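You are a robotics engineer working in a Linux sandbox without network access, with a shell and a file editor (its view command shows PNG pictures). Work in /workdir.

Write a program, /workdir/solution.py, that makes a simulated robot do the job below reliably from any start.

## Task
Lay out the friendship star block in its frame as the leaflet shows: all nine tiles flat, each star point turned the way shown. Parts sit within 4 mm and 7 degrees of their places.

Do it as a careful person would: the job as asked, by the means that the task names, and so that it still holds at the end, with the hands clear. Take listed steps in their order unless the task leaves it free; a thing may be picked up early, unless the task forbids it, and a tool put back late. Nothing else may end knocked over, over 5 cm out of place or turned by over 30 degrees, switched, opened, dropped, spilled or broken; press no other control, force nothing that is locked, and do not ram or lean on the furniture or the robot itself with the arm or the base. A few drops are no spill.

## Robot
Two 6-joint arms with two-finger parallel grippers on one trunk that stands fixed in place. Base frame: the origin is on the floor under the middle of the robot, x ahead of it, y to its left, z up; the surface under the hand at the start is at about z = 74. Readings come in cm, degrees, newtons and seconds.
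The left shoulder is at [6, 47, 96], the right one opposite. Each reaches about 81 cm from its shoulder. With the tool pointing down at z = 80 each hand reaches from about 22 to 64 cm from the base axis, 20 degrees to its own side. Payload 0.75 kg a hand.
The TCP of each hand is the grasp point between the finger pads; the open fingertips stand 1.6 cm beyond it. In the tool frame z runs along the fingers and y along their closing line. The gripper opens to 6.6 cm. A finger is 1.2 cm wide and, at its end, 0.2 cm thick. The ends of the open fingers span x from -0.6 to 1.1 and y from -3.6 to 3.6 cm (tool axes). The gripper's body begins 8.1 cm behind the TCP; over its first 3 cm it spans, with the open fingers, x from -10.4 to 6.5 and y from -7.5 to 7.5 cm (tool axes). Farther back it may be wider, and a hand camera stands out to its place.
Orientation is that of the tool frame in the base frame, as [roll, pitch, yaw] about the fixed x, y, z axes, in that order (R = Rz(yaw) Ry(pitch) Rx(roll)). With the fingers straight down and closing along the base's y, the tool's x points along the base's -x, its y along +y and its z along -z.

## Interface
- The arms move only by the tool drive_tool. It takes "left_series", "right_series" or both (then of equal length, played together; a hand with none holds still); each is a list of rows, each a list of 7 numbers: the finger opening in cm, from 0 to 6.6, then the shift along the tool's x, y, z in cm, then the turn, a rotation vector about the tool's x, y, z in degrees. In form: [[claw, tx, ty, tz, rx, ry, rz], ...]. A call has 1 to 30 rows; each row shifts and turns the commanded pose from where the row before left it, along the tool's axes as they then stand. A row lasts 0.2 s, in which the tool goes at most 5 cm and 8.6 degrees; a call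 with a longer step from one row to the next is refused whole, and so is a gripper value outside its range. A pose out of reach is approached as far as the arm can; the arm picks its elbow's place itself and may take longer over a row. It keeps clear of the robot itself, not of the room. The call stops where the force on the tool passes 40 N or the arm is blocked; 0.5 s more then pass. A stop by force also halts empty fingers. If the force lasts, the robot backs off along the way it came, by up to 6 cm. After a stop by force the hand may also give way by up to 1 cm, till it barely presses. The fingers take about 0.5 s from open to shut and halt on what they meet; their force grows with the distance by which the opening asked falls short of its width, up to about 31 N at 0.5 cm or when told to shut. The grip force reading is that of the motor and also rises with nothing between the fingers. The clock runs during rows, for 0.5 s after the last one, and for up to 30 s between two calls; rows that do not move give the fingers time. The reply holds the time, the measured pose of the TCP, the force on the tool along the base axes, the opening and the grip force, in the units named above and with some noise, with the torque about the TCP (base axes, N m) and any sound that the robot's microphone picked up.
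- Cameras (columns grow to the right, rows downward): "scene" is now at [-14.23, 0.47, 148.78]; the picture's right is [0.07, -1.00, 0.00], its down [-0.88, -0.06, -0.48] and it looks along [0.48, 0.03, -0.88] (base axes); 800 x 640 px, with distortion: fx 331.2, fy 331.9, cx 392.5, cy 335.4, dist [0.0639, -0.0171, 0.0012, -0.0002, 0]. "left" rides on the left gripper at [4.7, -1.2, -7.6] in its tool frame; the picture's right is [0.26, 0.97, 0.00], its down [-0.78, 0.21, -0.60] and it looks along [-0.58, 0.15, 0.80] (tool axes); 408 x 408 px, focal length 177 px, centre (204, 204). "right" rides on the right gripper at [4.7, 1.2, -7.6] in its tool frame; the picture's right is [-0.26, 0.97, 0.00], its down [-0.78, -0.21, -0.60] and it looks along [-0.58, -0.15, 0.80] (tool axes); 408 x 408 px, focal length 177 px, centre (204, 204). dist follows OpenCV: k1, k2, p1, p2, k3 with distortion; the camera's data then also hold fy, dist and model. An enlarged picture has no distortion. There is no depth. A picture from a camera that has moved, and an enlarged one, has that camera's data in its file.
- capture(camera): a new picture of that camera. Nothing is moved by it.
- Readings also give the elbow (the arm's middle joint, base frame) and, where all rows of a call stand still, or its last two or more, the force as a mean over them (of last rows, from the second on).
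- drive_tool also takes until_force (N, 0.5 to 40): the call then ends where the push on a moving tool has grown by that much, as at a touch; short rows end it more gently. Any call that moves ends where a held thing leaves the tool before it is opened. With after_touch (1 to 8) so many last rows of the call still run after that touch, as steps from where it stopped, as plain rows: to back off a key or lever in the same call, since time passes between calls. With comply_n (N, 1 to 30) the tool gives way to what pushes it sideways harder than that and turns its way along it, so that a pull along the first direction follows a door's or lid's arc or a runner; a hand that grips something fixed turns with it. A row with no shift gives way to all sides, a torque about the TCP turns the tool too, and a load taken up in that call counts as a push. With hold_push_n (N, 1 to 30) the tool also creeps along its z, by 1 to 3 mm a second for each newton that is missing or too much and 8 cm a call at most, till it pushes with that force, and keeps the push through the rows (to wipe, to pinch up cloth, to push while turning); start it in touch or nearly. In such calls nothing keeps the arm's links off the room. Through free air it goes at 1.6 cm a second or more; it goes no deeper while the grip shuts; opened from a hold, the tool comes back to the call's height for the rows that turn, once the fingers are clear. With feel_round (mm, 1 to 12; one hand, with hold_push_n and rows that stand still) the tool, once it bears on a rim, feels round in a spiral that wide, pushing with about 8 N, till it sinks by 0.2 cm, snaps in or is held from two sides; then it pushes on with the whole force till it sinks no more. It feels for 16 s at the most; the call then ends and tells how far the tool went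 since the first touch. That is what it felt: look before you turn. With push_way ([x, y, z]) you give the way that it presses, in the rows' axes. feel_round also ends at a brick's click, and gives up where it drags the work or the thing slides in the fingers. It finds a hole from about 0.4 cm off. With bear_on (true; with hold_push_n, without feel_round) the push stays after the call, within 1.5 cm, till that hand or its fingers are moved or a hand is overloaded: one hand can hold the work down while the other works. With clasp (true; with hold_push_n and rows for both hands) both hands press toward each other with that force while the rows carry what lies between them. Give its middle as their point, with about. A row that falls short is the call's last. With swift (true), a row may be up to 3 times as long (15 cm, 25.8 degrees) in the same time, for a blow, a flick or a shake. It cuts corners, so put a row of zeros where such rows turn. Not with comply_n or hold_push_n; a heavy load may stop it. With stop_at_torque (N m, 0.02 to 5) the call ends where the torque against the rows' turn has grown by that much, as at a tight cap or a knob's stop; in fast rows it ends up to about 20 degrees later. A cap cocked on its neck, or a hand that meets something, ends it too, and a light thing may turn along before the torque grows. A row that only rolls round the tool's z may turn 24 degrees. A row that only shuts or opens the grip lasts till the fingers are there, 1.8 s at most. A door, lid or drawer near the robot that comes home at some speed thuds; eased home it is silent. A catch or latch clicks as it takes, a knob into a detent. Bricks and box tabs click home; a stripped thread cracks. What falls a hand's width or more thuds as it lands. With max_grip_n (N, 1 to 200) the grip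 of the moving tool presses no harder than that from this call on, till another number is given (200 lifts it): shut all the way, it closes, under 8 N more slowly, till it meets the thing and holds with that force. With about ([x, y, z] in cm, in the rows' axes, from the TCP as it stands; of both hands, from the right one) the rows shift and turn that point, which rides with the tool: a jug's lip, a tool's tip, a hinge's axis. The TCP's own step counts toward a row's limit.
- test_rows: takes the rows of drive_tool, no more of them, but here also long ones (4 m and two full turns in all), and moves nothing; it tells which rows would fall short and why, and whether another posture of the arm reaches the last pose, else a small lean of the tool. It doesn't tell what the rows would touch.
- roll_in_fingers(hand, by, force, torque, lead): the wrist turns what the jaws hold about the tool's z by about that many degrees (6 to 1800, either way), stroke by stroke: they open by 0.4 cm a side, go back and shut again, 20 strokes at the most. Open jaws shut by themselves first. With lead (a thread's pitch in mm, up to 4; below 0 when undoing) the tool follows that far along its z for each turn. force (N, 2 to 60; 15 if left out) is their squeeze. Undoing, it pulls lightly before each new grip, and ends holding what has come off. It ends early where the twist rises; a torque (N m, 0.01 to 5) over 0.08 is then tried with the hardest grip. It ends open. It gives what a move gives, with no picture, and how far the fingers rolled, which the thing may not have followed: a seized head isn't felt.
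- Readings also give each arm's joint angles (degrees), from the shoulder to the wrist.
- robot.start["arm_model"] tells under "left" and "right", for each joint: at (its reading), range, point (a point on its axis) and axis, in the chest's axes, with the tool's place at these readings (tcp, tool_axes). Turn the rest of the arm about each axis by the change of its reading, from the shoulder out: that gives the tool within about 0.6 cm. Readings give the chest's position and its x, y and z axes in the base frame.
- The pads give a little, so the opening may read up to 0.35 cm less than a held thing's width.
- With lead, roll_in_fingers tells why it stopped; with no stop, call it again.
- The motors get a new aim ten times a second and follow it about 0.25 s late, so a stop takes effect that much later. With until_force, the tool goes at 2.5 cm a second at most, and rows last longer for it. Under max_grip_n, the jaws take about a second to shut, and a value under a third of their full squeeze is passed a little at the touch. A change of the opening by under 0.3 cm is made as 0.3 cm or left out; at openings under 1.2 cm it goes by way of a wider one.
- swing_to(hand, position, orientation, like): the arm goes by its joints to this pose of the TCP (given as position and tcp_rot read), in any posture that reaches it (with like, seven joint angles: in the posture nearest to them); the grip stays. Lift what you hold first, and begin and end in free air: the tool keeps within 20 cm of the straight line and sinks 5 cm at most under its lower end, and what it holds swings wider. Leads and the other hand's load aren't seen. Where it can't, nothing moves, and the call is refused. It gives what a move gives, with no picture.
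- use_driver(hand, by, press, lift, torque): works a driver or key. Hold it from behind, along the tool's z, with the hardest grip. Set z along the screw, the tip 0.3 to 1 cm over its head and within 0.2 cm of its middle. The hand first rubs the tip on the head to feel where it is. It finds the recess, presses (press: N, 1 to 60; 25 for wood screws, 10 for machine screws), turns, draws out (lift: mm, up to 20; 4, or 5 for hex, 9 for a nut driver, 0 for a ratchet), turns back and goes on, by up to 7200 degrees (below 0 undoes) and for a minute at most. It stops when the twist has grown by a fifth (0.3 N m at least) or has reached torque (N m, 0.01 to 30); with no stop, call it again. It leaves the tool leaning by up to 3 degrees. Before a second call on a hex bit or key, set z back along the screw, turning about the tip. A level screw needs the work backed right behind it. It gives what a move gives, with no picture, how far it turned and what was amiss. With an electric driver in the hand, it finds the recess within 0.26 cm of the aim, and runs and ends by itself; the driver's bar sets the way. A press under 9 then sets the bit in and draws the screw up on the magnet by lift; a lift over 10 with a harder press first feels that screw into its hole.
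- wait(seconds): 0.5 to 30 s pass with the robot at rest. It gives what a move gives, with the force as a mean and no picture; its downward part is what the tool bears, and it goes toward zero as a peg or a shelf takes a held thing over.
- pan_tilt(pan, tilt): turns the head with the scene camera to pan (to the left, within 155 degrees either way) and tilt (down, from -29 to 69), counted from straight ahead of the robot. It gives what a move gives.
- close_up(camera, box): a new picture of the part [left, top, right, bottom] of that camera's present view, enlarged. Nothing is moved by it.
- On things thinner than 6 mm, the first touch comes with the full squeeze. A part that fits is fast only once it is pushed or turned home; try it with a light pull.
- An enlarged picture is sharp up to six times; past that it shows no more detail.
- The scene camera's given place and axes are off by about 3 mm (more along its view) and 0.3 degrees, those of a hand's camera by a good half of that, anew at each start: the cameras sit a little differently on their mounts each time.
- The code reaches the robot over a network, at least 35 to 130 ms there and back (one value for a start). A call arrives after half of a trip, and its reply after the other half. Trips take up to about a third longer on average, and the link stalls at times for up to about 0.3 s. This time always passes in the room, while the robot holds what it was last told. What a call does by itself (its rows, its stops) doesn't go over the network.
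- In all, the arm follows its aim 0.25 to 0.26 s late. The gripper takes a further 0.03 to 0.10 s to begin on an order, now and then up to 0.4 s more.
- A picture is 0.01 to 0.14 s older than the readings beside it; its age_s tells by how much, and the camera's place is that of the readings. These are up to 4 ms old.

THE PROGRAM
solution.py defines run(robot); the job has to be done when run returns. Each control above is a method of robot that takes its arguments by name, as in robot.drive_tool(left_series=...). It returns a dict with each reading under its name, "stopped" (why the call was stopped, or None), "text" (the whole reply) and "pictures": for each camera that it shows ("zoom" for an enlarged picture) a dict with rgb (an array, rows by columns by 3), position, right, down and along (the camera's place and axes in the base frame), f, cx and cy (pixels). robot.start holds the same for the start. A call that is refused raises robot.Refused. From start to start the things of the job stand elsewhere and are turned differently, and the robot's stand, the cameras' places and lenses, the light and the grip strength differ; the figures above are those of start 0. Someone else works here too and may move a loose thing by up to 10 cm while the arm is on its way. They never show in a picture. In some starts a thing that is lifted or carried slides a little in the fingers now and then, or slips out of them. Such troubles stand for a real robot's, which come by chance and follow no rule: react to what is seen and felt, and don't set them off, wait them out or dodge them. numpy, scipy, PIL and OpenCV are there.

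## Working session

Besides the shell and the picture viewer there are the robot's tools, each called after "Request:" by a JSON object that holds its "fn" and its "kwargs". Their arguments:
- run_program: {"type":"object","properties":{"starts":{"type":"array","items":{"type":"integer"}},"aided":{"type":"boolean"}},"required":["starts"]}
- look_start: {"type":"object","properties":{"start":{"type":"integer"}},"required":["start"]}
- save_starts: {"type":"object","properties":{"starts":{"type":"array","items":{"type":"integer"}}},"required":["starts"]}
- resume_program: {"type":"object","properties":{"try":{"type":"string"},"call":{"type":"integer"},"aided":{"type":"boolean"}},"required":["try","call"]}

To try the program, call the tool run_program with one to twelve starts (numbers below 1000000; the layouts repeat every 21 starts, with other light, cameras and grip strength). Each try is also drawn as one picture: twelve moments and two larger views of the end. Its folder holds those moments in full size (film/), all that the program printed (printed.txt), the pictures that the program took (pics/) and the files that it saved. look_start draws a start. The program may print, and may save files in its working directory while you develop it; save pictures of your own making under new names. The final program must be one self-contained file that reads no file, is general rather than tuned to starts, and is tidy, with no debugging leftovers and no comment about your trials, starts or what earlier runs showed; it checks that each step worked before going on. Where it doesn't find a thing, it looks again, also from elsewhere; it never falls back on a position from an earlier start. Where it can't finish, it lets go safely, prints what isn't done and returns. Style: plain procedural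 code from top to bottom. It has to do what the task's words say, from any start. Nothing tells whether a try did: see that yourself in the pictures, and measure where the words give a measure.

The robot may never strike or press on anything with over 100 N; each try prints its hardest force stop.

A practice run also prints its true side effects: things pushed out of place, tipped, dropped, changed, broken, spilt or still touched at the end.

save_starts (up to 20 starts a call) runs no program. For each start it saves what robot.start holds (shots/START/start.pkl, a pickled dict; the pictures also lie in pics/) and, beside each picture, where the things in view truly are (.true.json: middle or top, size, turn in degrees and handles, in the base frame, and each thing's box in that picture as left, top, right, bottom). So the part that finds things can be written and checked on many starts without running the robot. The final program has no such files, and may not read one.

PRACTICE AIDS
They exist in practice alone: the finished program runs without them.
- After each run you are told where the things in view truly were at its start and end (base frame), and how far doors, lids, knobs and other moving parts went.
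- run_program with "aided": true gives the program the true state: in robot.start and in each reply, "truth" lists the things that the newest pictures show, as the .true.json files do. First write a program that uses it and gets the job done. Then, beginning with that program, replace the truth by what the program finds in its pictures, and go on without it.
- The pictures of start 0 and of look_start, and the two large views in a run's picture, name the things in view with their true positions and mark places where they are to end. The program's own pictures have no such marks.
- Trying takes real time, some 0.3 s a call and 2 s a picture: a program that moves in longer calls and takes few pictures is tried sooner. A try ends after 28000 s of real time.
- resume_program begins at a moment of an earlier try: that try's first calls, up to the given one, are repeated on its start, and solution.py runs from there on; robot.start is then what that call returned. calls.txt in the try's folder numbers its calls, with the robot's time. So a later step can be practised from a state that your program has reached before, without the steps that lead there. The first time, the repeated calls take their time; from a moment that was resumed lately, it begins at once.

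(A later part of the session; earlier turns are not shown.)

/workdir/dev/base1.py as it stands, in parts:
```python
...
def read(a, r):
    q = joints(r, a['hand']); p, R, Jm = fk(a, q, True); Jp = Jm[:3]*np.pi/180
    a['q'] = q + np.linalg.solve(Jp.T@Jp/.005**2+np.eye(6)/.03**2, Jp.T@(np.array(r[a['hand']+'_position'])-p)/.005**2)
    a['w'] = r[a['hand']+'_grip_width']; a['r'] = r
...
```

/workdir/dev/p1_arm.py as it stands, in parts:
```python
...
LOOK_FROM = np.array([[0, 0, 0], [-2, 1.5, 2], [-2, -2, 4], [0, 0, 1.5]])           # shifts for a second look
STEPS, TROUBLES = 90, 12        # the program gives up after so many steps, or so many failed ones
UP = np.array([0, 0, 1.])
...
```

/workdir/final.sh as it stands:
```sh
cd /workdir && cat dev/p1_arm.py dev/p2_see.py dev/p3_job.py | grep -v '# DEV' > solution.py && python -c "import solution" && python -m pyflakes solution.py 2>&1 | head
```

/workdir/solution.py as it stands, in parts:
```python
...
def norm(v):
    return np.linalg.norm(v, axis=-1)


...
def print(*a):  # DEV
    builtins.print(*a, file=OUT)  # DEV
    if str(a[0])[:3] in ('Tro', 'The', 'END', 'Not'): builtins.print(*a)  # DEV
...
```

```bash
cd /workdir && sed -n 288,406p dev/p3_job.py; cat runs/025_start3011/printed.txt; grep -n -B14 -A6 "come down" runs/025_start3011/log.txt | cut -c1-200
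```

```text
        cost += 4 * np.maximum(6.5 - norm(offset - along[..., None] * ways), 0) ** 2
    onward = dijkstra(cost, indices=1, return_predecessors=True)[1]
    poses, k = [], onward[0]
    while k != 1:
        pose = at_height(points[k], CARRY), spin(bearing(arm, points[k]) - bearing(arm, goal[0])) @ goal[1]
        poses += [pose] * reachable(arm, holding(arm, pose))
        k = onward[k]
    print('   route', points[0], [p[:2] for p, _ in poses], points[1])  # DEV
    return poses + [goal]


def workable(arm, frame, slack):
    """Whether the arm reaches all places in the frame, and the place where tiles change hands is clear of it."""
    corners = (PACKED * np.array([[1, 1, 0], [1, -1, 0], [-1, 1, 0], [-1, -1, 0]])) @ frame[1].T + frame[0]
    handover = np.array([28, -4 * arm['side'], TABLE])
    return (reach(arm, corners).max() < REACH - 1.5 + slack and gap_to_frames([frame], handover) > 6.5 - slack
            and frame[0][0] > 36 - 2 * slack)


def frame_path(job, arm):
    """Poses along a short way for the frame to a workable place, and the tiles that are in this way."""
    p, R = job['frame']
    yaw, end_yaw = yaw_of(R), np.clip(yaw_of(R), -15, 15)
    on_table = [t for t in job['tiles'] if t['rest'] == 'table']
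    best = np.inf, None, None
    for x in range(36, 56):
        for y in range(8, 28):
            goal = np.array([x, y * arm['side'], TABLE])
            if workable(arm, (goal, spin(end_yaw)), 0):
                path = [(p + (goal - p) * k, spin(yaw + (end_yaw - yaw) * k)) for k in np.linspace(0, 1, 7)]
                blocking = [t for t in on_table if gap_to_frames(path[1:], t['pose'][0]) < 4]
                cost = norm(goal - p) + 2 * len(blocking)
                if cost < best[0]:
                    best = cost, path, blocking
    return best[1:]


# ---------------------------------------------------------------- handling

def raised(pose, by):
    return pose[0] + by * UP, pose[1]


def lower(robot, arm, pose, sideways, upright):
    """Come down to a pose, with halts that show how the arm sags there; after a miss in free air, come down anew."""
    aim = pose[0]
    for attempt in range(4):
        trim = arm['trim']
        move(robot, arm, [(aim + 1.8 * UP, pose[1])], 1.5 if attempt else .8)
        if not attempt:
            trim = arm['trim'] = trim - .7 * np.clip(tool(arm)[0][2] - aim[2] - 1.8, -.4, .4)
        move(robot, arm, [(aim + .15 * UP, pose[1])], .8)
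        miss = tool(arm)[0] - pose[0]
        print('   lower', attempt, miss, 'trim %.2f' % arm['trim'])  # DEV
        blocked = miss[2] > .7 and (attempt or norm(miss[:2]) < .3)
        for _ in range(3):
            if upright / 2 < miss[2] < .7 and norm(miss[:2]) < sideways + .1 and not blocked:
                sink(robot, arm, .8 * miss[2])
                height, miss = miss[2], tool(arm)[0] - pose[0]
                blocked = miss[2] > max(.35, height - .07)
                print('      sank', miss)  # DEV
        if norm(miss[:2]) < sideways + attempt / 15 and abs(miss[2]) < upright + attempt / 20:
            return
        if blocked:
            break
        aim = aim - np.clip(.4 * miss, -.3, .3) * [1, 1, 0]
        arm['trim'] = trim - .6 * np.clip(miss[2], -.3, .3)
    arm['trim'] = 0
    raise Trouble('the hand does not come down where it should')


def doubt(job, arm, thing):
    """The hand camera misses a thing: start anew, unless the scene camera has now shown it twice at this place."""
    arm['bias'] = arm['proven']
    if norm(thing['pose'][0] - job['missed']) > .7:
        job['missed'] = thing['pose'][0]
        raise Trouble('the %s is not where it was seen' % thing['kind'])


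def approach(robot, job, arm, thing, hold, height, opening):
    """Bring the fingertips over a pose on a thing and look at the thing, from other places too if it isn't seen."""
    seen, before = False, thing['pose'][0]
    for shift in LOOK_FROM:
        p, R = raised(compose(thing['pose'], hold), height)
        move(robot, arm, [(p + (0 if seen else spin(bearing(arm, p)) @ shift), R)], opening=opening)
        seen = see(arm, look(robot, arm), thing) or seen
        (p, R), (tip, now) = compose(thing['pose'], hold), tool(arm)
        if seen and norm((p - tip)[:2]) < 1.2 and norm(turn_vector(now.T @ R)) < 3 or not reachable(arm, (p, R), 12):
            break
    if not seen:
        doubt(job, arm, thing)
    job['shift'] = job['shift'] + np.clip(.5 * (thing['pose'][0] - before), -.6, .6) * [1, 1, 0]
    if not reachable(arm, (p, R), 12):
        raise Trouble('the %s lies farther off than it seemed' % thing['kind'])
    return p, R


def take(robot, job, arm, thing, hold, width, upright):
    """Come down on a thing and shut the fingers."""
    pose = approach(robot, job, arm, thing, hold, 4.5, OPEN)
    move(robot, arm, [raised(pose, 3.2)], 1)
    lower(robot, arm, pose, .4, upright)
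    grip(robot, arm, 0)
    print('   grip', arm['width'], tool(arm)[0] - pose[0])  # DEV
    if abs(arm['width'] - width) > .35:
        raise Trouble('the fingers missed the %s' % thing['kind'])


def pick(robot, job, arm, tile, hold, upright):
    """Take a tile and lift it; it squares itself up between the fingers."""
    job['untouched'] = [t for t in job['tiles'] if t is not tile]
    take(robot, job, arm, tile, hold, TILE - .1, upright)
    p, R = relative(tool(arm), tile['pose'])
    across = R[:, abs(R[1]).argmax()]
    arm['taken_at'] = tile['pose'][0]
    arm['held'] = p * [1, 0, 1], turn(np.degrees(np.cross(across, [0, np.sign(across[1]), 0]))) @ R
    carry(robot, arm, [(at_height(tile['pose'][0], CARRY), compose(tool(arm), arm['held'])[1])], 1.5)


Trouble: a move was stopped: stopped in row 3 (left hand): the held thing left the tool; the commanded pose is now the measured one
Trouble: the hand does not come down where it should
Trouble: a move was stopped: stopped in row 2 (right hand): the held thing left the tool; the commanded pose is now the measured one
The block is laid: all nine tiles lie flat in the frame as the leaflet shows.
END laid 9
65-   grip 4.96 [ 0.35 -0.09 -0.06]
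66-   route [62.63 24.69] [] [59. 28.]
67-survey [ 0.9  -0.32] [ 39.66 -12.81] -7.1 9 
68-shift right point [ 65.78 -39.26  75.6 ] to [ 61.  -43.   75.6] cost 0.3 True
69-   see point 0 True [0.94 0.78 1.   1.  ] [ 0.06 -0.02 -0.  ] 0.2 change [-0.01 -0.22 -0.09  0.1   0.98  0.41]
70-   see point -4 True [0.72 0.72 0.61 1.  ] [ 0.06  0.06 -0.  ] 0.8 change [-0.1  -0.19 -0.08  0.45  0.84 -2.1 ]
71-   see point 4 True [0.83 0.83 1.   1.  ] [ 0.01 -0.07 -0.  ] -0.6 change [ 0.09 -0.18 -0.07 -0.2   1.    2.42]
72-   see point -8 False [0.39 0.22 0.28 0.33] [ 0.15  0.02 -0.  ] 0.2 change [-0.02 -0.06 -0.01  0.16  0.35 -7.58]
73-   see point 8 False [0.39 0.5  0.61 0.67] [ 0.17 -0.09 -0.  ] -0.8 change [ 0.12 -0.11 -0.03 -0.25  0.51  6.11]
74-   see point -12 False [0.5  0.33 0.33 0.22] [ 0.11  0.01 -0.  ] 0.1 change [ -0.01  -0.02   0.     0.11   0.25 -11.67]
75-   see point 12 False [0.11 0.44 0.22 0.33] [ 0.14 -0.05  0.  ] -0.1 change [ 0.03  0.04  0.04  0.09  0.45 11.74]
76-   bias True [ 0.42 -0.12 -0.04 -1.75  0.75  2.63] [0.45 0.31 0.57 1.53 1.43 1.54]
77-   lower 0 [ 0.29 -0.09  1.25] trim -0.15
78-   lower 1 [ 0.27 -0.09  1.26] trim -0.33
79:Trouble: the hand does not come down where it should
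80-survey [ 0.94 -0.33] [ 39.73 -12.8 ] -7.1 9 
81-shift right point [ 64.25 -34.19  75.6 ] to [ 61.  -43.   75.6] cost 0.4 True
82-   see point 0 True [1.   0.89 1.   1.  ] [ 0.04 -0.28 -0.  ] 0.1 change [ 0.06 -0.18 -0.06  0.71  1.18  0.22]
83-   see point -4 True [1.   0.67 1.   1.  ] [ 0.17 -0.14 -0.  ] 0.7 change [-0.02 -0.17 -0.05  1.03  0.93 -2.26]
84-   see point 4 True [1.   0.72 1.   1.  ] [ 0.06 -0.35 -0.  ] -0.7 change [ 0.15 -0.17 -0.06  0.42  1.09  2.17]
85-   see point -8 False [0.33 0.44 0.33 0.44] [ 0.29 -0.07 -0.  ] 0.5 change [-0.01 -0.02  0.02  0.87  0.5  -6.71]
```

```bash
cd /workdir && sed -i 's/^STEPS, TROUBLES = 90, 12        #/STEPS, TROUBLES = 99, 20        #/' dev/p1_arm.py && sh final.sh; awk 'length>120' solution.py; python dev/unused.py; grep -n "DEV\|LOG\|dbg\|'out'\|dev_\|truth\|open(\|print(" solution.py; wc -l solution.py; python -c "import ast;ast.parse(open('solution.py').read());import solution"; cat dev/p2_see.py
```

```text
python3.13: No module named pyflakes
unused top ['run']
top_edges unused {'eye'} undefined set()
calibrate unused {'eye', 'x'} undefined set()
see_held unused {'x'} undefined set()
key only set? box; key only set? default; key only set? indices; key only set? keepdims; key only set? key; key only set? like; key only set? mode; key only set? order; key only set? orientation; key only set? pan; key only set? return_predecessors; key only set? size; key only set? tilt; 23:BIAS = np.array([.45, .6, .6, 2.5, 2.5, 2.5])       # how far a joint's reading may be from the truth
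1161:            print('Trouble:', trouble)
1172:            print('The %s hand is not parked: %s' % (arm['hand'], trouble))
1174:        print('The block is laid: all nine tiles lie flat in the frame as the leaflet shows.')
1176:        print('Not done: the block is laid, but the frame is not back where it stood.')
1178:        print('Not done: %d of the nine tiles are not in their places.' % (9 - job['laid']))
1178 solution.py


# ---------------------------------------------------------------- pictures

def make_view(picture):
    """A picture with its camera, which has six unknowns, and with maps that fall at the edges of things."""
    red, green, blue = cv2.split(cv2.GaussianBlur(picture['rgb'].astype(np.float32), (0, 0), .7) + 10)
    left, _, right = np.linalg.svd(np.array([picture['right'], picture['down'], picture['along']]).T)
    c, R = np.array(picture['position'], float), left @ right
    return dict(f=picture['f'], middle=np.array([picture['cx'], picture['cy']]) - .5, seen=np.ones_like(red),
                camera=lambda x: (c + R @ x[:3], R), cov=np.diag([.1, .1, 1.2, 1, 1, 1]) ** 2,
                rgb=picture['rgb'], out=[],  # DEV
                level=green, green=np.log(green / red), wood=[red / np.sqrt(green * blue)], dark=[-blue], rim=[-blue],
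                lit=[green + np.maximum(green - red, 0) / 2], shaded=[green, -.7 * green, green - red])


def project(view, camera, points):
    d = (points - camera[0]) @ camera[1]
    return view['middle'] + view['f'] * d[..., :2] / np.maximum(d[..., 2:], 1e-3)


def sample(image, pixels, outside='nearest'):
    return map_coordinates(image, [pixels[..., 1], pixels[..., 0]], order=1, mode=outside)


def moved(pose, x):
    return pose[0] + x[:3], turn(x[3:6]) @ pose[1]


def square(half, z):
    """The four sides of a level square, anticlockwise, as pairs of end points; half and z may differ by side."""
    return np.array([np.array([[h, -.85 * h, height], [h, .85 * h, height]]) @ spin(90 * k).T
                     for k, (h, height) in enumerate(np.broadcast(half, z * np.ones(4)))])


def top_edges(eye):
    """The middle of the rounded border of a tile's top; a tile's origin is the middle of its top."""
    return square(TILE / 2 - .3 * ROUND, -.3 * ROUND)


def tile_edges(eye):
    """A tile's edges from near by: round its top, and along the foot of the sides that show."""
    slant = np.arctan2(TILE / 2 - np.array([eye[0], eye[1], -eye[0], -eye[1]]), eye[2])
    top = np.where(slant > 0, slant, .6)
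    foot = square(TILE / 2 - ROUND * (1 - np.cos(slant)), ROUND * (1 + np.sin(slant)) - THICK)
    return np.vstack([square(TILE / 2 - ROUND * (1 - np.cos(top)), ROUND * (np.sin(top) - 1)), foot[slant < -.16]])


def rim_edges(eye):
    """The outer, then the inner outline of the frame's chamfered rim; the frame's origin is on the table."""
    across = np.array([[eye[0]], [eye[1]], [-eye[0]], [-eye[1]]])
    outer = np.array([[OUTER, 0], [OUTER, RIM - CHAMFER], [OUTER - CHAMFER, RIM]])
    inner = np.array([[INNER, FLOOR], [INNER, RIM - CHAMFER], [INNER + CHAMFER, RIM]])
    outer = outer[np.argmax((outer[:, 0] - across) / (eye[2] - outer[:, 1]), 1)]
    inner = inner[np.argmin((inner[:, 0] - across) / (eye[2] - inner[:, 1]), 1)]
    return np.vstack([square(*outer.T), square(*inner.T)[:, ::-1]])


def finger_edges(width, back):
    """The outline of the two fingers in the tool frame, from their tips to so far back."""
    tips, slopes = np.array([[.82, .19, 1.45], [.075, -.124, 1.45]]), np.array([[.154, .639, -1], [-.359, .096, -1]])
    outer, inner = np.stack([tips + .3 * slopes, tips + back * slopes], 1) + [0, width / 2, 0]
    return np.array([outer[::-1], inner, outer * [1, -1, 1], inner[::-1] * [1, -1, 1]])


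def find_squares(view, feature, middle, extent, half, yaws, count=1, lean=np.eye(3)):
    """The best matching squares of a plane that stand out in a map, as (score, pose), by their four edges."""
    cell = .12 if half < 5 else .3
    xs, ys = (np.arange(-e - 1.5 * half, e + 1.5 * half, cell) for e in extent)
    grid = np.stack(np.broadcast_arrays(xs[:, None], ys, 0), -1) @ lean.T + middle
    pixels = project(view, view['camera'](np.zeros(6)), grid)
    gx, gy = np.gradient(cv2.GaussianBlur(np.log(sample(view[feature][0], pixels)), (0, 0), 1.2))
    seen = cv2.erode(sample(view['seen'], pixels, 'constant'), np.ones((3, 3)))
    size = int(1.5 * half / cell)
    kx, ky = np.mgrid[-size:size + 1, -size:size + 1] * cell
    best, best_yaw = np.zeros_like(gx), np.zeros_like(gx)
    for yaw in yaws:
        score = 0
        for k in range(4):
            nx, ny = (float(v) for v in spin(yaw + 90 * k)[:2, 0])
            edge = np.tanh(np.maximum(-gx * nx - gy * ny - abs(gx * ny - gy * nx), 0) / .02)
            line = np.maximum(1 - abs(kx * nx + ky * ny - half) / cell, 0) * (abs(kx * ny - ky * nx) < .85 * half)
            score += cv2.filter2D(edge * seen + .3 * (1 - seen), -1, line / line.sum() / 4)
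        best_yaw[score > best] = yaw
        best = np.maximum(best, score)
    best *= (abs(xs[:, None]) <= extent[0]) & (abs(ys) <= extent[1])
    found = []
    while len(found) < count and best.max() > .25:
        i = np.unravel_index(best.argmax(), best.shape)
        found.append((best[i], (grid[i], lean @ spin(best_yaw[i]))))
        best[norm(grid - grid[i]) < 1.3 * half] = 0
    return found


def scan_edges(view, feature, edges, eye, x, radius):
    """How steeply a map falls across a model's edges, within a radius of where they are expected.

    Returns the offsets in pixels, the fall and the visibility by edge point and offset, how x shifts the points,
    and the number of edges."""
    camera = eye(x)
    starts, ends = edges(camera[0]).transpose(1, 0, 2)
    count = int(np.clip(3 * norm(ends - starts).max(), 18, 50))
    points = np.linspace(starts, ends, count, axis=1).reshape(-1, 3)
    pixels = project(view, camera, points)
    along = project(view, camera, points + .001 * np.repeat(ends - starts, count, 0)) - pixels
    along /= norm(along)[:, None] + 1e-12
    across = along[:, ::-1] * [-1, 1]
    offsets = np.arange(-radius - 1, radius + 1.1, .5)
    scan = pixels[:, None] + offsets[:, None] * across[:, None]
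    profiles = np.mean([[sample(m, scan + k * along[:, None]) for m in view[feature]] for k in (-1.5, 0, 1.5)], 0)
    seen = sample(view['seen'], scan, 'constant') > .99
    level = sample(view['level'], scan)[:, abs(offsets) < 4].mean(1, keepdims=True)
    fall = np.max(-np.gradient(profiles, .5, axis=2), 0) * seen / level
    if feature == 'rim':
        inside, outside = (sample(view['wood'][0], scan + k * across[:, None]) for k in (-4, 3))
        fall *= np.clip(np.log(inside / outside) / .1 - .3, 0, 1)
    J = np.array([((project(view, eye(x + d), points) - pixels) * across).sum(1) for d in 1e-3 * np.eye(12)]).T * 1e3
    view['dbg'] = 0, 0, pixels  # DEV
    return offsets, fall, seen, J * seen.any(1)[:, None], len(starts)


def fit(view, feature, edges, pose, spread, slide=np.zeros(3), steep=0):
    """Fit a thing's pose (within its spread and along a slide) and the camera's six unknowns to a picture's edges.

    Returns the pose, the camera's unknowns, their covariance and the share of each edge that met so steep a fall."""
    def eye(x):
        (c, Rc), (p, R) = view['camera'](x[6:]), moved(pose, x)
        return R.T @ (c - p), R.T @ Rc

    cov = block_diag(np.diag(spread) ** 2, view['cov'])
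    cov[:3, :3] += np.outer(slide, slide)
    prior, root = np.linalg.inv(cov), np.linalg.cholesky(cov)
    x = np.zeros(12)
    for scale, radius, blur in (1.3, 45, 5), (.4, 20, 2), (.13, 8, 1):
        offsets, fall, _, J, _ = scan_edges(view, feature, edges, eye, x, radius)
        response = gaussian_filter1d(maximum_filter1d(np.tanh(np.maximum(fall, 0) / .05), 2 * blur + 1), blur)
        steps = scale * TRIALS @ root.T
        columns = np.clip((steps @ J.T - offsets[0]) * 2 + .5, 0, len(offsets) - 1).astype(int)
        score = response[np.arange(len(J)), columns].mean(1) - .002 * ((x + steps) @ prior * (x + steps)).sum(1)
        x = x + steps[score.argmax()]
    for radius in 5, 3, 2, 2:
        offsets, fall, seen, J, sides = scan_edges(view, feature, edges, eye, x, radius)
        peak = (fall[:, 1:-1] >= np.maximum(fall[:, :-2], fall[:, 2:])) & seen[:, :-2] & seen[:, 2:]
        i = np.argmax(fall[:, 1:-1] * peak * np.exp(-(offsets[1:-1] / radius) ** 2), 1) + 1
        a, b, c = (fall[np.arange(len(i)), i + k] for k in (-1, 0, 1))
        hits = offsets[i] + .25 * np.clip((a - c) / np.minimum(a - 2 * b + c, -1e-9), -2, 2)
        good = peak[np.arange(len(i)), i - 1] & (b > .012)
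        x0 = x
        for _ in range(5):
            miss = J @ (x - x0) - hits
            weight = TRUST[feature] * good * np.tanh(b / .04) / (1 + (miss / (.4 * radius)) ** 2) ** 2
            information = prior + J.T @ (J * weight[:, None])
            x = x - np.linalg.solve(information, J.T @ (weight * miss) + prior @ x)
    matched = (good & (abs(miss) < 1) & (b > steep)).reshape(sides, -1).sum(1)
    shares = matched / np.maximum(seen[:, len(offsets) // 2].reshape(sides, -1).sum(1), len(J) / sides / 3)
    view['matched'] = matched  # DEV
    view['out'][:] = [b.reshape(sides, -1), (good & (abs(miss) < 1)).reshape(sides, -1), seen[:, len(offsets) // 2].reshape(sides, -1)]  # DEV
    view['miss'] = [np.median(m[g]) if g.any() else np.nan for m, g in zip(miss.reshape(sides, -1), good.reshape(sides, -1))]  # DEV
    return moved(pose, x), x[6:], np.linalg.inv(information)[6:, 6:], shares


def green_sides(view, pose):
    """Which of the four triangles of a tile's top, one at each side, are green."""
    patch = np.array([[x, x * y, 0] for x in np.linspace(1, 2, 7) for y in np.linspace(-.55, .55, 9)])
    points = np.array([patch @ spin(90 * k).T for k in range(4)]) @ pose[1].T + pose[0]
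    return np.median(sample(view['green'], project(view, view['camera'](np.zeros(6)), points)), 1) > .2


def name_tile(view, pose):
    """A tile's kind and pose; a star point's pose is turned so that its green corner lies at +x, +y."""
    green = green_sides(view, pose)
    for k in range(4):
        if np.roll(green, -k).tolist() == [True, True, False, False]:
            return dict(kind='point', pose=(pose[0], pose[1] @ spin(90 * k)))
    return dict(kind={0: 'corner', 4: 'centre'}.get(green.sum()), pose=pose)


def zoom(robot, job, points):
    """An enlarged view of the scene camera that holds the points; its place is shifted to agree with the hands."""
    scene = job['scene']
    pixels = project(scene, scene['camera'](np.zeros(6)), np.array(points, float))
    size = np.array(scene['seen'].shape[::-1])
    half = size * min(max(np.ptp(pixels, axis=0) / size), 1) / 2
    middle = np.clip((pixels.max(0) + pixels.min(0)) / 2, half, size - half)
    box = np.r_[middle - half, middle + half].round().astype(int).tolist()
    picture = robot.close_up(camera='scene', box=box)['pictures']['zoom']
    LOG.append(('zoom', picture))  # DEV
    return make_view(dict(picture, position=picture['position'] + job['shift']))


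def star_twist(view):
    """+1 if the points of the leaflet's star lean anticlockwise, -1 if clockwise, None if no star is seen."""
    mask = cv2.morphologyEx((view['green'] > .15).astype(np.uint8), cv2.MORPH_CLOSE, np.ones((3, 3)))
    _, labels, stats, _ = cv2.connectedComponentsWithStats(mask)
    scores = {1: 0, -1: 0}
    for label in np.flatnonzero(stats[1:, cv2.CC_STAT_AREA] > 300) + 1:
        points = np.argwhere(labels == label)
        points = points - points.mean(0)
        x, y = .553 * np.linalg.solve(np.linalg.cholesky(np.cov(points.T)), points.T)
        area = len(points) * .553 ** 2 / np.sqrt(np.linalg.det(np.cov(points.T)))
        for twist in scores:
            for angle in np.radians(np.arange(0, 90, 2)):
                z = (x + 1j * twist * y) * np.exp(1j * angle)
                z = np.abs(z) * np.exp(1j * wrap(np.angle(z), np.pi / 2))
                both = area * np.mean((z.imag < .5) & (z.imag > z.real - 1))
                scores[twist] = max(scores[twist], both / (area + 3 - both))
    twist = max(scores, key=scores.get)
    print('star', scores)  # DEV
    return twist if scores[twist] > max(.75, scores[-twist] + .04) else None


def hide(view, camera, points):
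    """Mark the part of a picture that a convex body covers."""
    hull = cv2.convexHull(project(view, camera, points.reshape(-1, 3)).round().astype(np.int32))
    cv2.fillConvexPoly(view['seen'], hull, 0)
    cv2.polylines(view['seen'], [hull], True, 0, 7)


def hide_tile(view, camera, pose, half):
    corners = np.array([[x, y, z] for x in (-half, half) for y in (-half, half) for z in (0, -THICK)])
    hide(view, camera, corners @ pose[1].T + pose[0])


def calibrate(arm, picture):
    """Find from the fingers' outline how the hand camera truly sits on its mount. Tells whether that worked."""
    view = make_view(picture)
    (c, Rc), (p, R, _) = view['camera'](np.zeros(6)), forward(arm, arm['q'])
    arm['mount'] = R.T @ (c - p), R.T @ Rc
    view['camera'] = lambda x: arm['mount']
    pose, _, _, shares = fit(view, 'dark', lambda eye: finger_edges(arm['width'], 3), (np.zeros(3), np.eye(3)),
                             [.25, .2, .35, .2, .2, .2])
    if shares.min() > .6:
        arm['mount'] = arm['mount'][0] - pose[0], arm['mount'][1]
    print('calibrated', arm['hand'], arm['mount'][0], shares, np.array(view['miss']), arm['width'])  # DEV
    return shares.min() > .6


def hand_view(arm, picture):
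    """A hand camera's picture without the fingers; the camera's unknowns are changes of the joints' bias."""
    def camera(x):
        p, R, _ = forward(arm, arm['q'] + arm['bias'] + x)
        return p + R @ arm['mount'][0], R @ arm['mount'][1]

    if not arm['calibrated'] and arm['opening'] == OPEN:
        arm['calibrated'] = calibrate(arm, picture)
    cov = arm['cov'] + np.diag([.1, .1, .1, .15, .15, .15] + .004 * abs(arm['q'] - arm['seen_at'])) ** 2
    fading = cov @ np.linalg.inv(cov + FADE * np.diag(BIAS) ** 2)
    arm.update(bias=arm['bias'] - fading @ arm['bias'], cov=cov - fading @ cov, seen_at=arm['q'])
    view = dict(make_view(picture), camera=camera, cov=arm['cov'])
    for finger in finger_edges(arm['width'], 6.5).reshape(2, 4, 3):
        hide(view, arm['mount'], np.vstack([finger, finger + [0, 0, .3]]))
    return view
```

Request:
{"fn": "run_program", "kwargs": {"starts": [4000,4001,4002,4003,4004,4005,4006,4007,4008,4009,4010,4011]}}

```text
start 4000: the program ran to its end; ended at 558 s after 386 calls; force stops 0; side effects: none; picture: runs/026_start4000/film.png
truly, at the start (base frame, cm): block frame middle [53.1, -5.8, 74.8], turned -83.0 degrees; corner tile middle [35.6, 11.7, 74.8], turned -123.0 degrees; star point tile middle [56.6, -42.2, 74.8], turned -64.0 degrees; corner tile middle [51.7, -32.1, 74.8], turned 17.0 degrees; star point tile middle [45.0, 17.5, 74.8], turned -138.0 degrees; centre tile middle [56.6, 16.3, 74.8], turned -19.0 degrees; star point tile middle [31.5, -18.7, 74.8], turned -158.0 degrees; corner tile middle [66.1, -32.4, 74.8], turned 177.0 degrees; star point tile middle [40.6, 34.5, 74.8], turned -164.0 degrees; corner tile middle [65.8, 26.7, 74.8], turned -85.0 degrees
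truly, at the end (base frame, cm): block frame middle [53.3, -4.9, 74.8], turned -83.0 degrees; corner tile middle [48.8, -10.7, 75.6], turned -173.0 degrees; star point tile middle [58.3, -4.5, 75.6], turned -83.0 degrees; corner tile middle [57.7, 0.7, 75.6], turned 7.0 degrees; star point tile middle [52.6, 0.0, 75.6], turned 7.0 degrees; centre tile middle [53.3, -5.1, 75.6], turned -83.0 degrees; star point tile middle [53.8, -10.1, 75.6], turned -173.0 degrees; corner tile middle [58.9, -9.5, 75.6], turned -173.0 degrees; star point tile middle [48.2, -5.7, 75.6], turned 97.0 degrees; corner tile middle [47.6, -0.7, 75.6], turned -173.0 degrees
The block is laid: all nine tiles lie flat in the frame as the leaflet shows.

start 4001: the program ran to its end; ended at 540 s after 363 calls; force stops 0; side effects: none; picture: runs/026_start4001/film.png
truly, at the start (base frame, cm): block frame middle [54.9, 2.2, 74.8], turned -93.0 degrees; corner tile middle [54.4, 34.4, 74.8], turned 89.0 degrees; star point tile middle [56.1, -31.5, 74.8], turned -55.0 degrees; corner tile middle [46.7, -29.7, 74.8], turned 121.0 degrees; star point tile middle [50.0, 23.6, 74.8], turned 104.0 degrees; centre tile middle [31.5, 1.9, 74.8], turned -175.0 degrees; star point tile middle [44.0, -18.0, 74.8], turned 2.0 degrees; corner tile middle [52.6, -18.6, 74.8], turned 17.0 degrees; star point tile middle [35.1, 10.6, 74.8], turned 103.0 degrees; corner tile middle [59.8, 19.4, 74.8], turned 113.0 degrees
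truly, at the end (base frame, cm): block frame middle [55.3, 2.9, 74.8], turned -95.0 degrees; corner tile middle [59.9, -2.5, 75.6], turned 85.0 degrees; star point tile middle [50.2, 3.4, 75.6], turned 85.0 degrees; corner tile middle [49.7, -1.6, 75.6], turned 175.0 degrees; star point tile middle [55.6, 8.1, 75.6], turned -5.0 degrees; centre tile middle [55.3, 3.0, 75.6], turned -95.0 degrees; star point tile middle [54.8, -2.1, 75.6], turned 175.0 degrees; corner tile middle [50.6, 8.5, 75.6], turned 85.0 degrees; star point tile middle [60.4, 2.6, 75.6], turned -95.0 degrees; corner tile middle [60.7, 7.7, 75.6], turned 175.0 degrees
Trouble: the point is not where it was seen
The block is laid: all nine tiles lie flat in the frame as the leaflet shows.

start 4002: the program ran to its end; ended at 536 s after 382 calls; force stops 0; side effects: none; picture: runs/026_start4002/film.png
truly, at the start (base frame, cm): block frame middle [39.8, -7.4, 74.8], turned -172.0 degrees; corner tile middle [50.0, 26.6, 74.8], turned 30.0 degrees; star point tile middle [33.7, -30.0, 74.8], turned 11.0 degrees; corner tile middle [60.2, -13.5, 74.8], turned -94.0 degrees; star point tile middle [57.8, 5.5, 74.8], turned 37.0 degrees; centre tile middle [54.1, 17.7, 74.8], turned -112.0 degrees; star point tile middle [41.8, -32.5, 74.8], turned -137.0 degrees; corner tile middle [68.0, -37.3, 74.8], turned 173.0 degrees; star point tile middle [34.8, 28.1, 74.8], turned 63.0 degrees; corner tile middle [64.6, 20.3, 74.8], turned 81.0 degrees
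truly, at the end (base frame, cm): block frame middle [39.3, -8.0, 74.8], turned -172.0 degrees; corner tile middle [35.1, -13.9, 75.6], turned -82.0 degrees; star point tile middle [40.1, -13.2, 75.6], turned -172.0 degrees; corner tile middle [45.2, -12.4, 75.6], turned -82.0 degrees; star point tile middle [38.6, -3.0, 75.6], turned 10.0 degrees; centre tile middle [39.4, -8.1, 75.6], turned -172.0 degrees; star point tile middle [44.4, -7.4, 75.6], turned -82.0 degrees; corner tile middle [43.6, -2.3, 75.6], turned -170.0 degrees; star point tile middle [34.4, -8.9, 75.6], turned 99.0 degrees; corner tile middle [33.4, -3.9, 75.6], turned 9.0 degrees
Trouble: the fingers missed the corner
The block is laid: all nine tiles lie flat in the frame as the leaflet shows.

start 4003: the program ran to its end; ended at 607 s after 404 calls; force stops 0; side effects: none; picture: runs/026_start4003/film.png
truly, at the start (base frame, cm): block frame middle [57.4, -0.8, 74.8], turned -88.0 degrees; corner tile middle [32.1, 29.8, 74.8], turned -110.0 degrees; star point tile middle [42.7, -25.0, 74.8], turned 100.0 degrees; corner tile middle [54.1, -26.5, 74.8], turned -114.0 degrees; star point tile middle [29.8, -5.4, 74.8], turned 141.0 degrees; centre tile middle [60.2, 22.9, 74.8], turned 11.0 degrees; star point tile middle [65.7, -19.6, 74.8], turned 0.0 degrees; corner tile middle [48.1, -40.8, 74.8], turned -178.0 degrees; star point tile middle [37.4, 11.3, 74.8], turned -71.0 degrees; corner tile middle [62.7, 32.0, 74.8], turned 57.0 degrees
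truly, at the end (base frame, cm): block frame middle [57.0, 1.2, 74.8], turned -85.0 degrees; corner tile middle [52.3, -4.5, 75.6], turned -175.0 degrees; star point tile middle [56.4, 6.1, 75.6], turned 5.0 degrees; corner tile middle [62.4, -3.6, 75.6], turned -175.0 degrees; star point tile middle [57.4, -4.0, 75.6], turned -175.0 degrees; centre tile middle [56.9, 1.0, 75.6], turned -85.0 degrees; star point tile middle [62.0, 1.5, 75.6], turned -85.0 degrees; corner tile middle [61.4, 6.6, 75.6], turned -175.0 degrees; star point tile middle [51.9, 0.5, 75.6], turned 95.0 degrees; corner tile middle [51.3, 5.6, 75.6], turned -85.0 degrees
Trouble: the point is not where it was seen
The block is laid: all nine tiles lie flat in the frame as the leaflet shows.

start 4004: the program ran to its end; ended at 546 s after 376 calls; force stops 0; side effects: none; picture: runs/026_start4004/film.png
truly, at the start (base frame, cm): block frame middle [53.6, -8.7, 74.8], turned 1.0 degrees; corner tile middle [37.9, 12.7, 74.8], turned 8.0 degrees; star point tile middle [32.6, -15.4, 74.8], turned 20.0 degrees; corner tile middle [29.1, -32.0, 74.8], turned -104.0 degrees; star point tile middle [39.1, 29.6, 74.8], turned 11.0 degrees; centre tile middle [47.8, 30.9, 74.8], turned 61.0 degrees; star point tile middle [57.7, -24.9, 74.8], turned -135.0 degrees; corner tile middle [45.8, -37.8, 74.8], turned 115.0 degrees; star point tile middle [61.0, 8.7, 74.8], turned 57.0 degrees; corner tile middle [63.3, 24.3, 74.8], turned -111.0 degrees
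truly, at the end (base frame, cm): block frame middle [53.1, -7.8, 74.8], turned 1.0 degrees; corner tile middle [48.0, -13.1, 75.6], turned -89.0 degrees; star point tile middle [53.1, -13.0, 75.6], turned -179.0 degrees; corner tile middle [58.0, -2.7, 75.6], turned -178.0 degrees; star point tile middle [47.9, -8.0, 75.6], turned 91.0 degrees; centre tile middle [53.1, -7.9, 75.6], turned 1.0 degrees; star point tile middle [58.2, -7.8, 75.6], turned -89.0 degrees; corner tile middle [58.2, -12.9, 75.6], turned 91.0 degrees; star point tile middle [52.9, -2.7, 75.6], turned 2.0 degrees; corner tile middle [47.9, -2.9, 75.6], turned -178.0 degrees
The block is laid: all nine tiles lie flat in the frame as the leaflet shows.

start 4005: the program ran to its end; ended at 623 s after 400 calls; force stops 0; side effects: none; picture: runs/026_start4005/film.png
truly, at the start (base frame, cm): block frame middle [60.7, -4.6, 74.8], turned 91.0 degrees; corner tile middle [67.5, 12.3, 74.8], turned 103.0 degrees; star point tile middle [44.5, -18.5, 74.8], turned -1.0 degrees; corner tile middle [50.9, -33.1, 74.8], turned 61.0 degrees; star point tile middle [51.2, 24.1, 74.8], turned -43.0 degrees; centre tile middle [35.3, -6.1, 74.8], turned 74.0 degrees; star point tile middle [29.5, -34.7, 74.8], turned 78.0 degrees; corner tile middle [61.0, -26.7, 74.8], turned -20.0 degrees; star point tile middle [44.0, 34.5, 74.8], turned 76.0 degrees; corner tile middle [64.5, 25.3, 74.8], turned 120.0 degrees
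truly, at the end (base frame, cm): block frame middle [60.1, -2.2, 74.8], turned 93.0 degrees; corner tile middle [55.2, -7.6, 75.6], turned 3.0 degrees; star point tile middle [65.2, -2.1, 75.6], turned -87.0 degrees; corner tile middle [64.9, 3.0, 75.6], turned 3.0 degrees; star point tile middle [59.8, 2.8, 75.6], turned 3.0 degrees; centre tile middle [60.1, -2.3, 75.6], turned 3.0 degrees; star point tile middle [60.3, -7.4, 75.6], turned -177.0 degrees; corner tile middle [65.3, -7.1, 75.6], turned 3.0 degrees; star point tile middle [55.0, -2.5, 75.6], turned 93.0 degrees; corner tile middle [54.7, 2.5, 75.6], turned 3.0 degrees
The block is laid: all nine tiles lie flat in the frame as the leaflet shows.

start 4006: the program ran to its end; ended at 574 s after 384 calls; force stops 0; side effects: none; picture: runs/026_start4006/film.png
truly, at the start (base frame, cm): block frame middle [50.7, -4.5, 74.8], turned -13.0 degrees; corner tile middle [59.7, 25.8, 74.8], turned 168.0 degrees; star point tile middle [36.7, -27.7, 74.8], turned -157.0 degrees; corner tile middle [52.9, -26.8, 74.8], turned -90.0 degrees; star point tile middle [40.9, 14.7, 74.8], turned -159.0 degrees; centre tile middle [49.9, 20.1, 74.8], turned -43.0 degrees; star point tile middle [62.4, -24.9, 74.8], turned 87.0 degrees; corner tile middle [45.6, -36.8, 74.8], turned -40.0 degrees; star point tile middle [51.1, 33.7, 74.8], turned -78.0 degrees; corner tile middle [71.1, 24.6, 74.8], turned -71.0 degrees
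truly, at the end (base frame, cm): block frame middle [50.0, -3.8, 74.8], turned -11.0 degrees; corner tile middle [44.1, -8.0, 75.6], turned 79.0 degrees; star point tile middle [49.1, -9.0, 75.6], turned 169.0 degrees; corner tile middle [54.1, -9.9, 75.6], turned -101.0 degrees; star point tile middle [50.9, 1.0, 75.6], turned -10.0 degrees; centre tile middle [50.0, -4.0, 75.6], turned 169.0 degrees; star point tile middle [55.0, -4.9, 75.6], turned -101.0 degrees; corner tile middle [55.9, 0.1, 75.6], turned -100.0 degrees; star point tile middle [45.1, -3.1, 75.6], turned 79.0 degrees; corner tile middle [45.8, 2.0, 75.6], turned 169.0 degrees
The block is laid: all nine tiles lie flat in the frame as the leaflet shows.

start 4007: the program ran to its end; ended at 536 s after 377 calls; force stops 0; side effects: none; picture: runs/026_start4007/film.png
truly, at the start (base frame, cm): block frame middle [57.9, -14.8, 74.8], turned 88.0 degrees; corner tile middle [33.2, 11.2, 74.8], turned 123.0 degrees; star point tile middle [33.2, -29.2, 74.8], turned 33.0 degrees; corner tile middle [56.6, -39.6, 74.8], turned 40.0 degrees; star point tile middle [40.1, -8.9, 74.8], turned -104.0 degrees; centre tile middle [47.0, 26.7, 74.8], turned -16.0 degrees; star point tile middle [43.6, -35.1, 74.8], turned 119.0 degrees; corner tile middle [47.7, -48.3, 74.8], turned 141.0 degrees; star point tile middle [56.1, 15.1, 74.8], turned 59.0 degrees; corner tile middle [67.3, 10.5, 74.8], turned 14.0 degrees
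truly, at the end (base frame, cm): block frame middle [57.7, -13.8, 74.8], turned 87.0 degrees; corner tile middle [52.3, -18.8, 75.6], turned 87.0 degrees; star point tile middle [57.8, -8.8, 75.6], turned -2.0 degrees; corner tile middle [62.4, -19.3, 75.6], turned -3.0 degrees; star point tile middle [62.7, -14.2, 75.6], turned -92.0 degrees; centre tile middle [57.6, -14.0, 75.6], turned -92.0 degrees; star point tile middle [57.4, -19.0, 75.6], turned 177.0 degrees; corner tile middle [62.9, -9.0, 75.6], turned 178.0 degrees; star point tile middle [52.6, -13.7, 75.6], turned 88.0 degrees; corner tile middle [52.7, -8.7, 75.6], turned -92.0 degrees
Trouble: the hand does not come down where it should
The block is laid: all nine tiles lie flat in the frame as the leaflet shows.

start 4008: the program ran to its end; ended at 533 s after 369 calls; force stops 0; side effects: none; picture: runs/026_start4008/film.png
truly, at the start (base frame, cm): block frame middle [57.4, -8.2, 74.8], turned -94.0 degrees; corner tile middle [52.8, 13.5, 74.8], turned 135.0 degrees; star point tile middle [46.3, -36.8, 74.8], turned -121.0 degrees; corner tile middle [58.5, -38.8, 74.8], turned -162.0 degrees; star point tile middle [43.9, 16.9, 74.8], turned 41.0 degrees; centre tile middle [39.0, 1.9, 74.8], turned -39.0 degrees; star point tile middle [64.6, -26.6, 74.8], turned -177.0 degrees; corner tile middle [34.3, -12.2, 74.8], turned -12.0 degrees; star point tile middle [45.9, 29.7, 74.8], turned -30.0 degrees; corner tile middle [61.5, 12.5, 74.8], turned -27.0 degrees
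truly, at the end (base frame, cm): block frame middle [56.6, -7.3, 74.8], turned -94.0 degrees; corner tile middle [51.1, -12.2, 75.6], turned 86.0 degrees; star point tile middle [56.1, -12.5, 75.6], turned 176.0 degrees; corner tile middle [61.2, -12.9, 75.6], turned 176.0 degrees; star point tile middle [56.8, -2.4, 75.6], turned -4.0 degrees; centre tile middle [56.5, -7.5, 75.6], turned -94.0 degrees; star point tile middle [61.6, -7.9, 75.6], turned -94.0 degrees; corner tile middle [61.9, -2.8, 75.6], turned -94.0 degrees; star point tile middle [51.5, -7.1, 75.6], turned 86.0 degrees; corner tile middle [51.7, -2.0, 75.6], turned -94.0 degrees
Trouble: the hand does not come down where it should
The block is laid: all nine tiles lie flat in the frame as the leaflet shows.

start 4009: the program ran to its end; ended at 555 s after 361 calls; force stops 0; side effects: none; picture: runs/026_start4009/film.png
truly, at the start (base frame, cm): block frame middle [50.4, -13.1, 74.8], turned -91.0 degrees; corner tile middle [33.6, 2.6, 74.8], turned -1.0 degrees; star point tile middle [48.6, -30.5, 74.8], turned 31.0 degrees; corner tile middle [66.9, -44.6, 74.8], turned 80.0 degrees; star point tile middle [44.4, 6.7, 74.8], turned -121.0 degrees; centre tile middle [66.8, 15.9, 74.8], turned -39.0 degrees; star point tile middle [58.8, -34.3, 74.8], turned 62.0 degrees; corner tile middle [45.2, -51.0, 74.8], turned 84.0 degrees; star point tile middle [55.5, 24.5, 74.8], turned 20.0 degrees; corner tile middle [64.2, 7.3, 74.8], turned -121.0 degrees
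truly, at the end (base frame, cm): block frame middle [50.0, -12.6, 74.8], turned -92.0 degrees; corner tile middle [54.9, -18.0, 75.6], turned -92.0 degrees; star point tile middle [49.8, -17.8, 75.6], turned 178.0 degrees; corner tile middle [55.2, -7.8, 75.6], turned 89.0 degrees; star point tile middle [50.1, -7.5, 75.6], turned -1.0 degrees; centre tile middle [50.1, -12.7, 75.6], turned 178.0 degrees; star point tile middle [55.1, -12.9, 75.6], turned -92.0 degrees; corner tile middle [44.8, -17.6, 75.6], turned 88.0 degrees; star point tile middle [45.0, -12.5, 75.6], turned 88.0 degrees; corner tile middle [45.0, -7.4, 75.6], turned 89.0 degrees
The block is laid: all nine tiles lie flat in the frame as the leaflet shows.

start 4010: the program ran to its end; ended at 625 s after 439 calls; force stops 0; side effects: none; picture: runs/026_start4010/film.png
truly, at the start (base frame, cm): block frame middle [56.2, -1.5, 74.8], turned 108.0 degrees; corner tile middle [40.2, 18.9, 74.8], turned -33.0 degrees; star point tile middle [39.5, -19.9, 74.8], turned 55.0 degrees; corner tile middle [50.7, -22.7, 74.8], turned -29.0 degrees; star point tile middle [38.5, 32.0, 74.8], turned 109.0 degrees; centre tile middle [32.8, -8.1, 74.8], turned -14.0 degrees; star point tile middle [55.1, -32.1, 74.8], turned 61.0 degrees; corner tile middle [60.8, -22.9, 74.8], turned -140.0 degrees; star point tile middle [52.2, 24.2, 74.8], turned 68.0 degrees; corner tile middle [63.6, 19.9, 74.8], turned 98.0 degrees
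truly, at the end (base frame, cm): block frame middle [55.6, 0.2, 74.8], turned 108.0 degrees; corner tile middle [52.2, -6.4, 75.6], turned -72.0 degrees; star point tile middle [57.1, -4.9, 75.6], turned -162.0 degrees; corner tile middle [58.8, 6.5, 75.6], turned -72.0 degrees; star point tile middle [50.7, -1.6, 75.6], turned 108.0 degrees; centre tile middle [55.5, 0.0, 75.6], turned -72.0 degrees; star point tile middle [60.4, 1.5, 75.6], turned -72.0 degrees; corner tile middle [61.9, -3.3, 75.6], turned -162.0 degrees; star point tile middle [54.0, 5.0, 75.6], turned 18.0 degrees; corner tile middle [49.2, 3.3, 75.6], turned 18.0 degrees
Trouble: a move was stopped: stopped in row 11 (right hand): the held thing left the tool; the commanded pose is now the measured one
The block is laid: all nine tiles lie flat in the frame as the leaflet shows.

start 4011: the program ran to its end; ended at 732 s after 496 calls; force stops 0; side effects: none; picture: runs/026_start4011/film.png
truly, at the start (base frame, cm): block frame middle [56.2, -2.5, 74.8], turned -88.0 degrees; corner tile middle [58.8, 20.0, 74.8], turned 31.0 degrees; star point tile middle [32.1, -33.2, 74.8], turned -131.0 degrees; corner tile middle [54.4, -22.3, 74.8], turned 53.0 degrees; star point tile middle [33.3, 0.5, 74.8], turned -167.0 degrees; centre tile middle [67.3, 28.6, 74.8], turned -65.0 degrees; star point tile middle [46.4, -31.8, 74.8], turned 19.0 degrees; corner tile middle [38.0, -14.7, 74.8], turned -99.0 degrees; star point tile middle [47.0, 24.7, 74.8], turned -121.0 degrees; corner tile middle [35.2, 32.2, 74.8], turned 87.0 degrees
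truly, at the end (base frame, cm): block frame middle [55.8, -1.7, 74.8], turned -86.0 degrees; corner tile middle [50.9, -7.2, 75.6], turned -86.0 degrees; star point tile middle [55.3, 3.3, 75.6], turned 4.0 degrees; corner tile middle [61.0, -6.5, 75.6], turned 4.0 degrees; star point tile middle [60.8, -1.5, 75.6], turned -86.0 degrees; centre tile middle [55.7, -1.8, 75.6], turned -176.0 degrees; star point tile middle [56.0, -6.9, 75.6], turned -176.0 degrees; corner tile middle [60.4, 3.6, 75.6], turned -176.0 degrees; star point tile middle [50.6, -2.1, 75.6], turned 94.0 degrees; corner tile middle [50.3, 2.9, 75.6], turned 4.0 degrees
Trouble: the fingers missed the corner
Trouble: a move was stopped: stopped in row 5 (right hand): the held thing left the tool; the commanded pose is now the measured one
Trouble: a move was stopped: stopped in row 12 (right hand): the held thing left the tool; the commanded pose is now the measured one
Trouble: a move was stopped: stopped in row 17 (right hand): the held thing left the tool; the commanded pose is now the measured one
Trouble: a move was stopped: stopped in row 10 (right hand): the held thing left the tool; the commanded pose is now the measured one
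The block is laid: all nine tiles lie flat in the frame as the leaflet shows.
```

```bash
cd /workdir && ls runs/026_start4002 && cp solution.py dev/final_v2.py && cat > dev/endcheck.py <<'EOF'
import sys, re, numpy as np
for line in open(sys.argv[1]):
    name, rest = line.split(':', 1)
    v = np.array([[float(x) for x in part.split()] for part in rest.split(';')])
    f, tiles = v[0], v[1:]
    yaw = (f[3] + 45) % 90 - 45
    c, s = np.cos(np.radians(yaw)), np.sin(np.radians(yaw))
    loc = (tiles[:, :2] - f[:2]) @ np.array([[c, -s], [s, c]])
    idx = np.round(loc / 5.08)
    off = np.linalg.norm(loc - 5.08 * idx, axis=1)
    kinds = abs(idx).sum(1)
    ang = (tiles[:, 3] - yaw + 45) % 90 - 45
    pts = [((tiles[k, 3] - yaw - np.degrees(np.arctan2(idx[k, 1], idx[k, 0])) + 180) % 360 - 180).round() for k in (1, 3, 5, 7)]
    print(name, 'kinds ok', kinds.tolist() == [2, 1, 2, 1, 0, 1, 2, 1, 2], 'distinct', len({tuple(i) for i in idx + 0}) == 9,
          'max off %.1f mm' % (10 * off.max()), 'max turn %.0f' % abs(ang).max(), 'z', set(tiles[:, 2].tolist()), 'points', np.array(pts))
EOF
cat > tmp/end026.txt <<'EOF'
4000: 53.3 -4.9 74.8 -83; 48.8 -10.7 75.6 -173; 58.3 -4.5 75.6 -83; 57.7 0.7 75.6 7; 52.6 0.0 75.6 7; 53.3 -5.1 75.6 -83; 53.8 -10.1 75.6 -173; 58.9 -9.5 75.6 -173; 48.2 -5.7 75.6 97; 47.6 -0.7 75.6 -173
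4001: 55.3 2.9 74.8 -95; 59.9 -2.5 75.6 85; 50.2 3.4 75.6 85; 49.7 -1.6 75.6 175; 55.6 8.1 75.6 -5; 55.3 3.0 75.6 -95; 54.8 -2.1 75.6 175; 50.6 8.5 75.6 85; 60.4 2.6 75.6 -95; 60.7 7.7 75.6 175
4002: 39.3 -8.0 74.8 -172; 35.1 -13.9 75.6 -82; 40.1 -13.2 75.6 -172; 45.2 -12.4 75.6 -82; 38.6 -3.0 75.6 10; 39.4 -8.1 75.6 -172; 44.4 -7.4 75.6 -82; 43.6 -2.3 75.6 -170; 34.4 -8.9 75.6 99; 33.4 -3.9 75.6 9
4003: 57.0 1.2 74.8 -85; 52.3 -4.5 75.6 -175; 56.4 6.1 75.6 5; 62.4 -3.6 75.6 -175; 57.4 -4.0 75.6 -175; 56.9 1.0 75.6 -85; 62.0 1.5 75.6 -85; 61.4 6.6 75.6 -175; 51.9 0.5 75.6 95; 51.3 5.6 75.6 -85
4004: 53.1 -7.8 74.8 1; 48.0 -13.1 75.6 -89; 53.1 -13.0 75.6 -179; 58.0 -2.7 75.6 -178; 47.9 -8.0 75.6 91; 53.1 -7.9 75.6 1; 58.2 -7.8 75.6 -89; 58.2 -12.9 75.6 91; 52.9 -2.7 75.6 2; 47.9 -2.9 75.6 -178
4005: 60.1 -2.2 74.8 93; 55.2 -7.6 75.6 3; 65.2 -2.1 75.6 -87; 64.9 3.0 75.6 3; 59.8 2.8 75.6 3; 60.1 -2.3 75.6 3; 60.3 -7.4 75.6 -177; 65.3 -7.1 75.6 3; 55.0 -2.5 75.6 93; 54.7 2.5 75.6 3
4006: 50.0 -3.8 74.8 -11; 44.1 -8.0 75.6 79; 49.1 -9.0 75.6 169; 54.1 -9.9 75.6 -101; 50.9 1.0 75.6 -10; 50.0 -4.0 75.6 169; 55.0 -4.9 75.6 -101; 55.9 0.1 75.6 -100; 45.1 -3.1 75.6 79; 45.8 2.0 75.6 169
4007: 57.7 -13.8 74.8 87; 52.3 -18.8 75.6 87; 57.8 -8.8 75.6 -2; 62.4 -19.3 75.6 -3; 62.7 -14.2 75.6 -92; 57.6 -14.0 75.6 -92; 57.4 -19.0 75.6 177; 62.9 -9.0 75.6 178; 52.6 -13.7 75.6 88; 52.7 -8.7 75.6 -92
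4008: 56.6 -7.3 74.8 -94; 51.1 -12.2 75.6 86; 56.1 -12.5 75.6 176; 61.2 -12.9 75.6 176; 56.8 -2.4 75.6 -4; 56.5 -7.5 75.6 -94; 61.6 -7.9 75.6 -94; 61.9 -2.8 75.6 -94; 51.5 -7.1 75.6 86; 51.7 -2.0 75.6 -94
4009: 50.0 -12.6 74.8 -92; 54.9 -18.0 75.6 -92; 49.8 -17.8 75.6 178; 55.2 -7.8 75.6 89; 50.1 -7.5 75.6 -1; 50.1 -12.7 75.6 178; 55.1 -12.9 75.6 -92; 44.8 -17.6 75.6 88; 45.0 -12.5 75.6 88; 45.0 -7.4 75.6 89
4010: 55.6 0.2 74.8 108; 52.2 -6.4 75.6 -72; 57.1 -4.9 75.6 -162; 58.8 6.5 75.6 -72; 50.7 -1.6 75.6 108; 55.5 0.0 75.6 -72; 60.4 1.5 75.6 -72; 61.9 -3.3 75.6 -162; 54.0 5.0 75.6 18; 49.2 3.3 75.6 18
4011: 55.8 -1.7 74.8 -86; 50.9 -7.2 75.6 -86; 55.3 3.3 75.6 4; 61.0 -6.5 75.6 4; 60.8 -1.5 75.6 -86; 55.7 -1.8 75.6 -176; 56.0 -6.9 75.6 -176; 60.4 3.6 75.6 -176; 50.6 -2.1 75.6 94; 50.3 2.9 75.6 4
EOF
python dev/endcheck.py tmp/end026.txt
```

```text
calls.txt
film
film.png
pics
printed.txt
solution.py
4000 kinds ok True distinct True max off 2.3 mm max turn 0 z {75.6} points [-90. -90. -90. -90.]
4001 kinds ok True distinct True max off 2.1 mm max turn 0 z {75.6} points [-90. -90. -90. -90.]
4002 kinds ok True distinct True max off 2.8 mm max turn 2 z {75.6} points [-90. -88. -90. -89.]
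4003 kinds ok True distinct True max off 2.9 mm max turn 0 z {75.6} points [-90. -90. -90. -90.]
4004 kinds ok True distinct True max off 1.7 mm max turn 1 z {75.6} points [-90. -90. -90. -89.]
4005 kinds ok True distinct True max off 1.7 mm max turn 0 z {75.6} points [-90. -90. -90. -90.]
4006 kinds ok True distinct True max off 2.8 mm max turn 1 z {75.6} points [-90. -89. -90. -90.]
4007 kinds ok True distinct True max off 3.1 mm max turn 1 z {75.6} points [-89. -89. -90. -89.]
4008 kinds ok True distinct True max off 2.5 mm max turn 0 z {75.6} points [-90. -90. -90. -90.]
4009 kinds ok True distinct True max off 1.5 mm max turn 1 z {75.6} points [-90. -89. -90. -90.]
4010 kinds ok True distinct True max off 2.8 mm max turn 0 z {75.6} points [-90. -90. -90. -90.]
4011 kinds ok True distinct True max off 2.4 mm max turn 0 z {75.6} points [-90. -90. -90. -90.]
```

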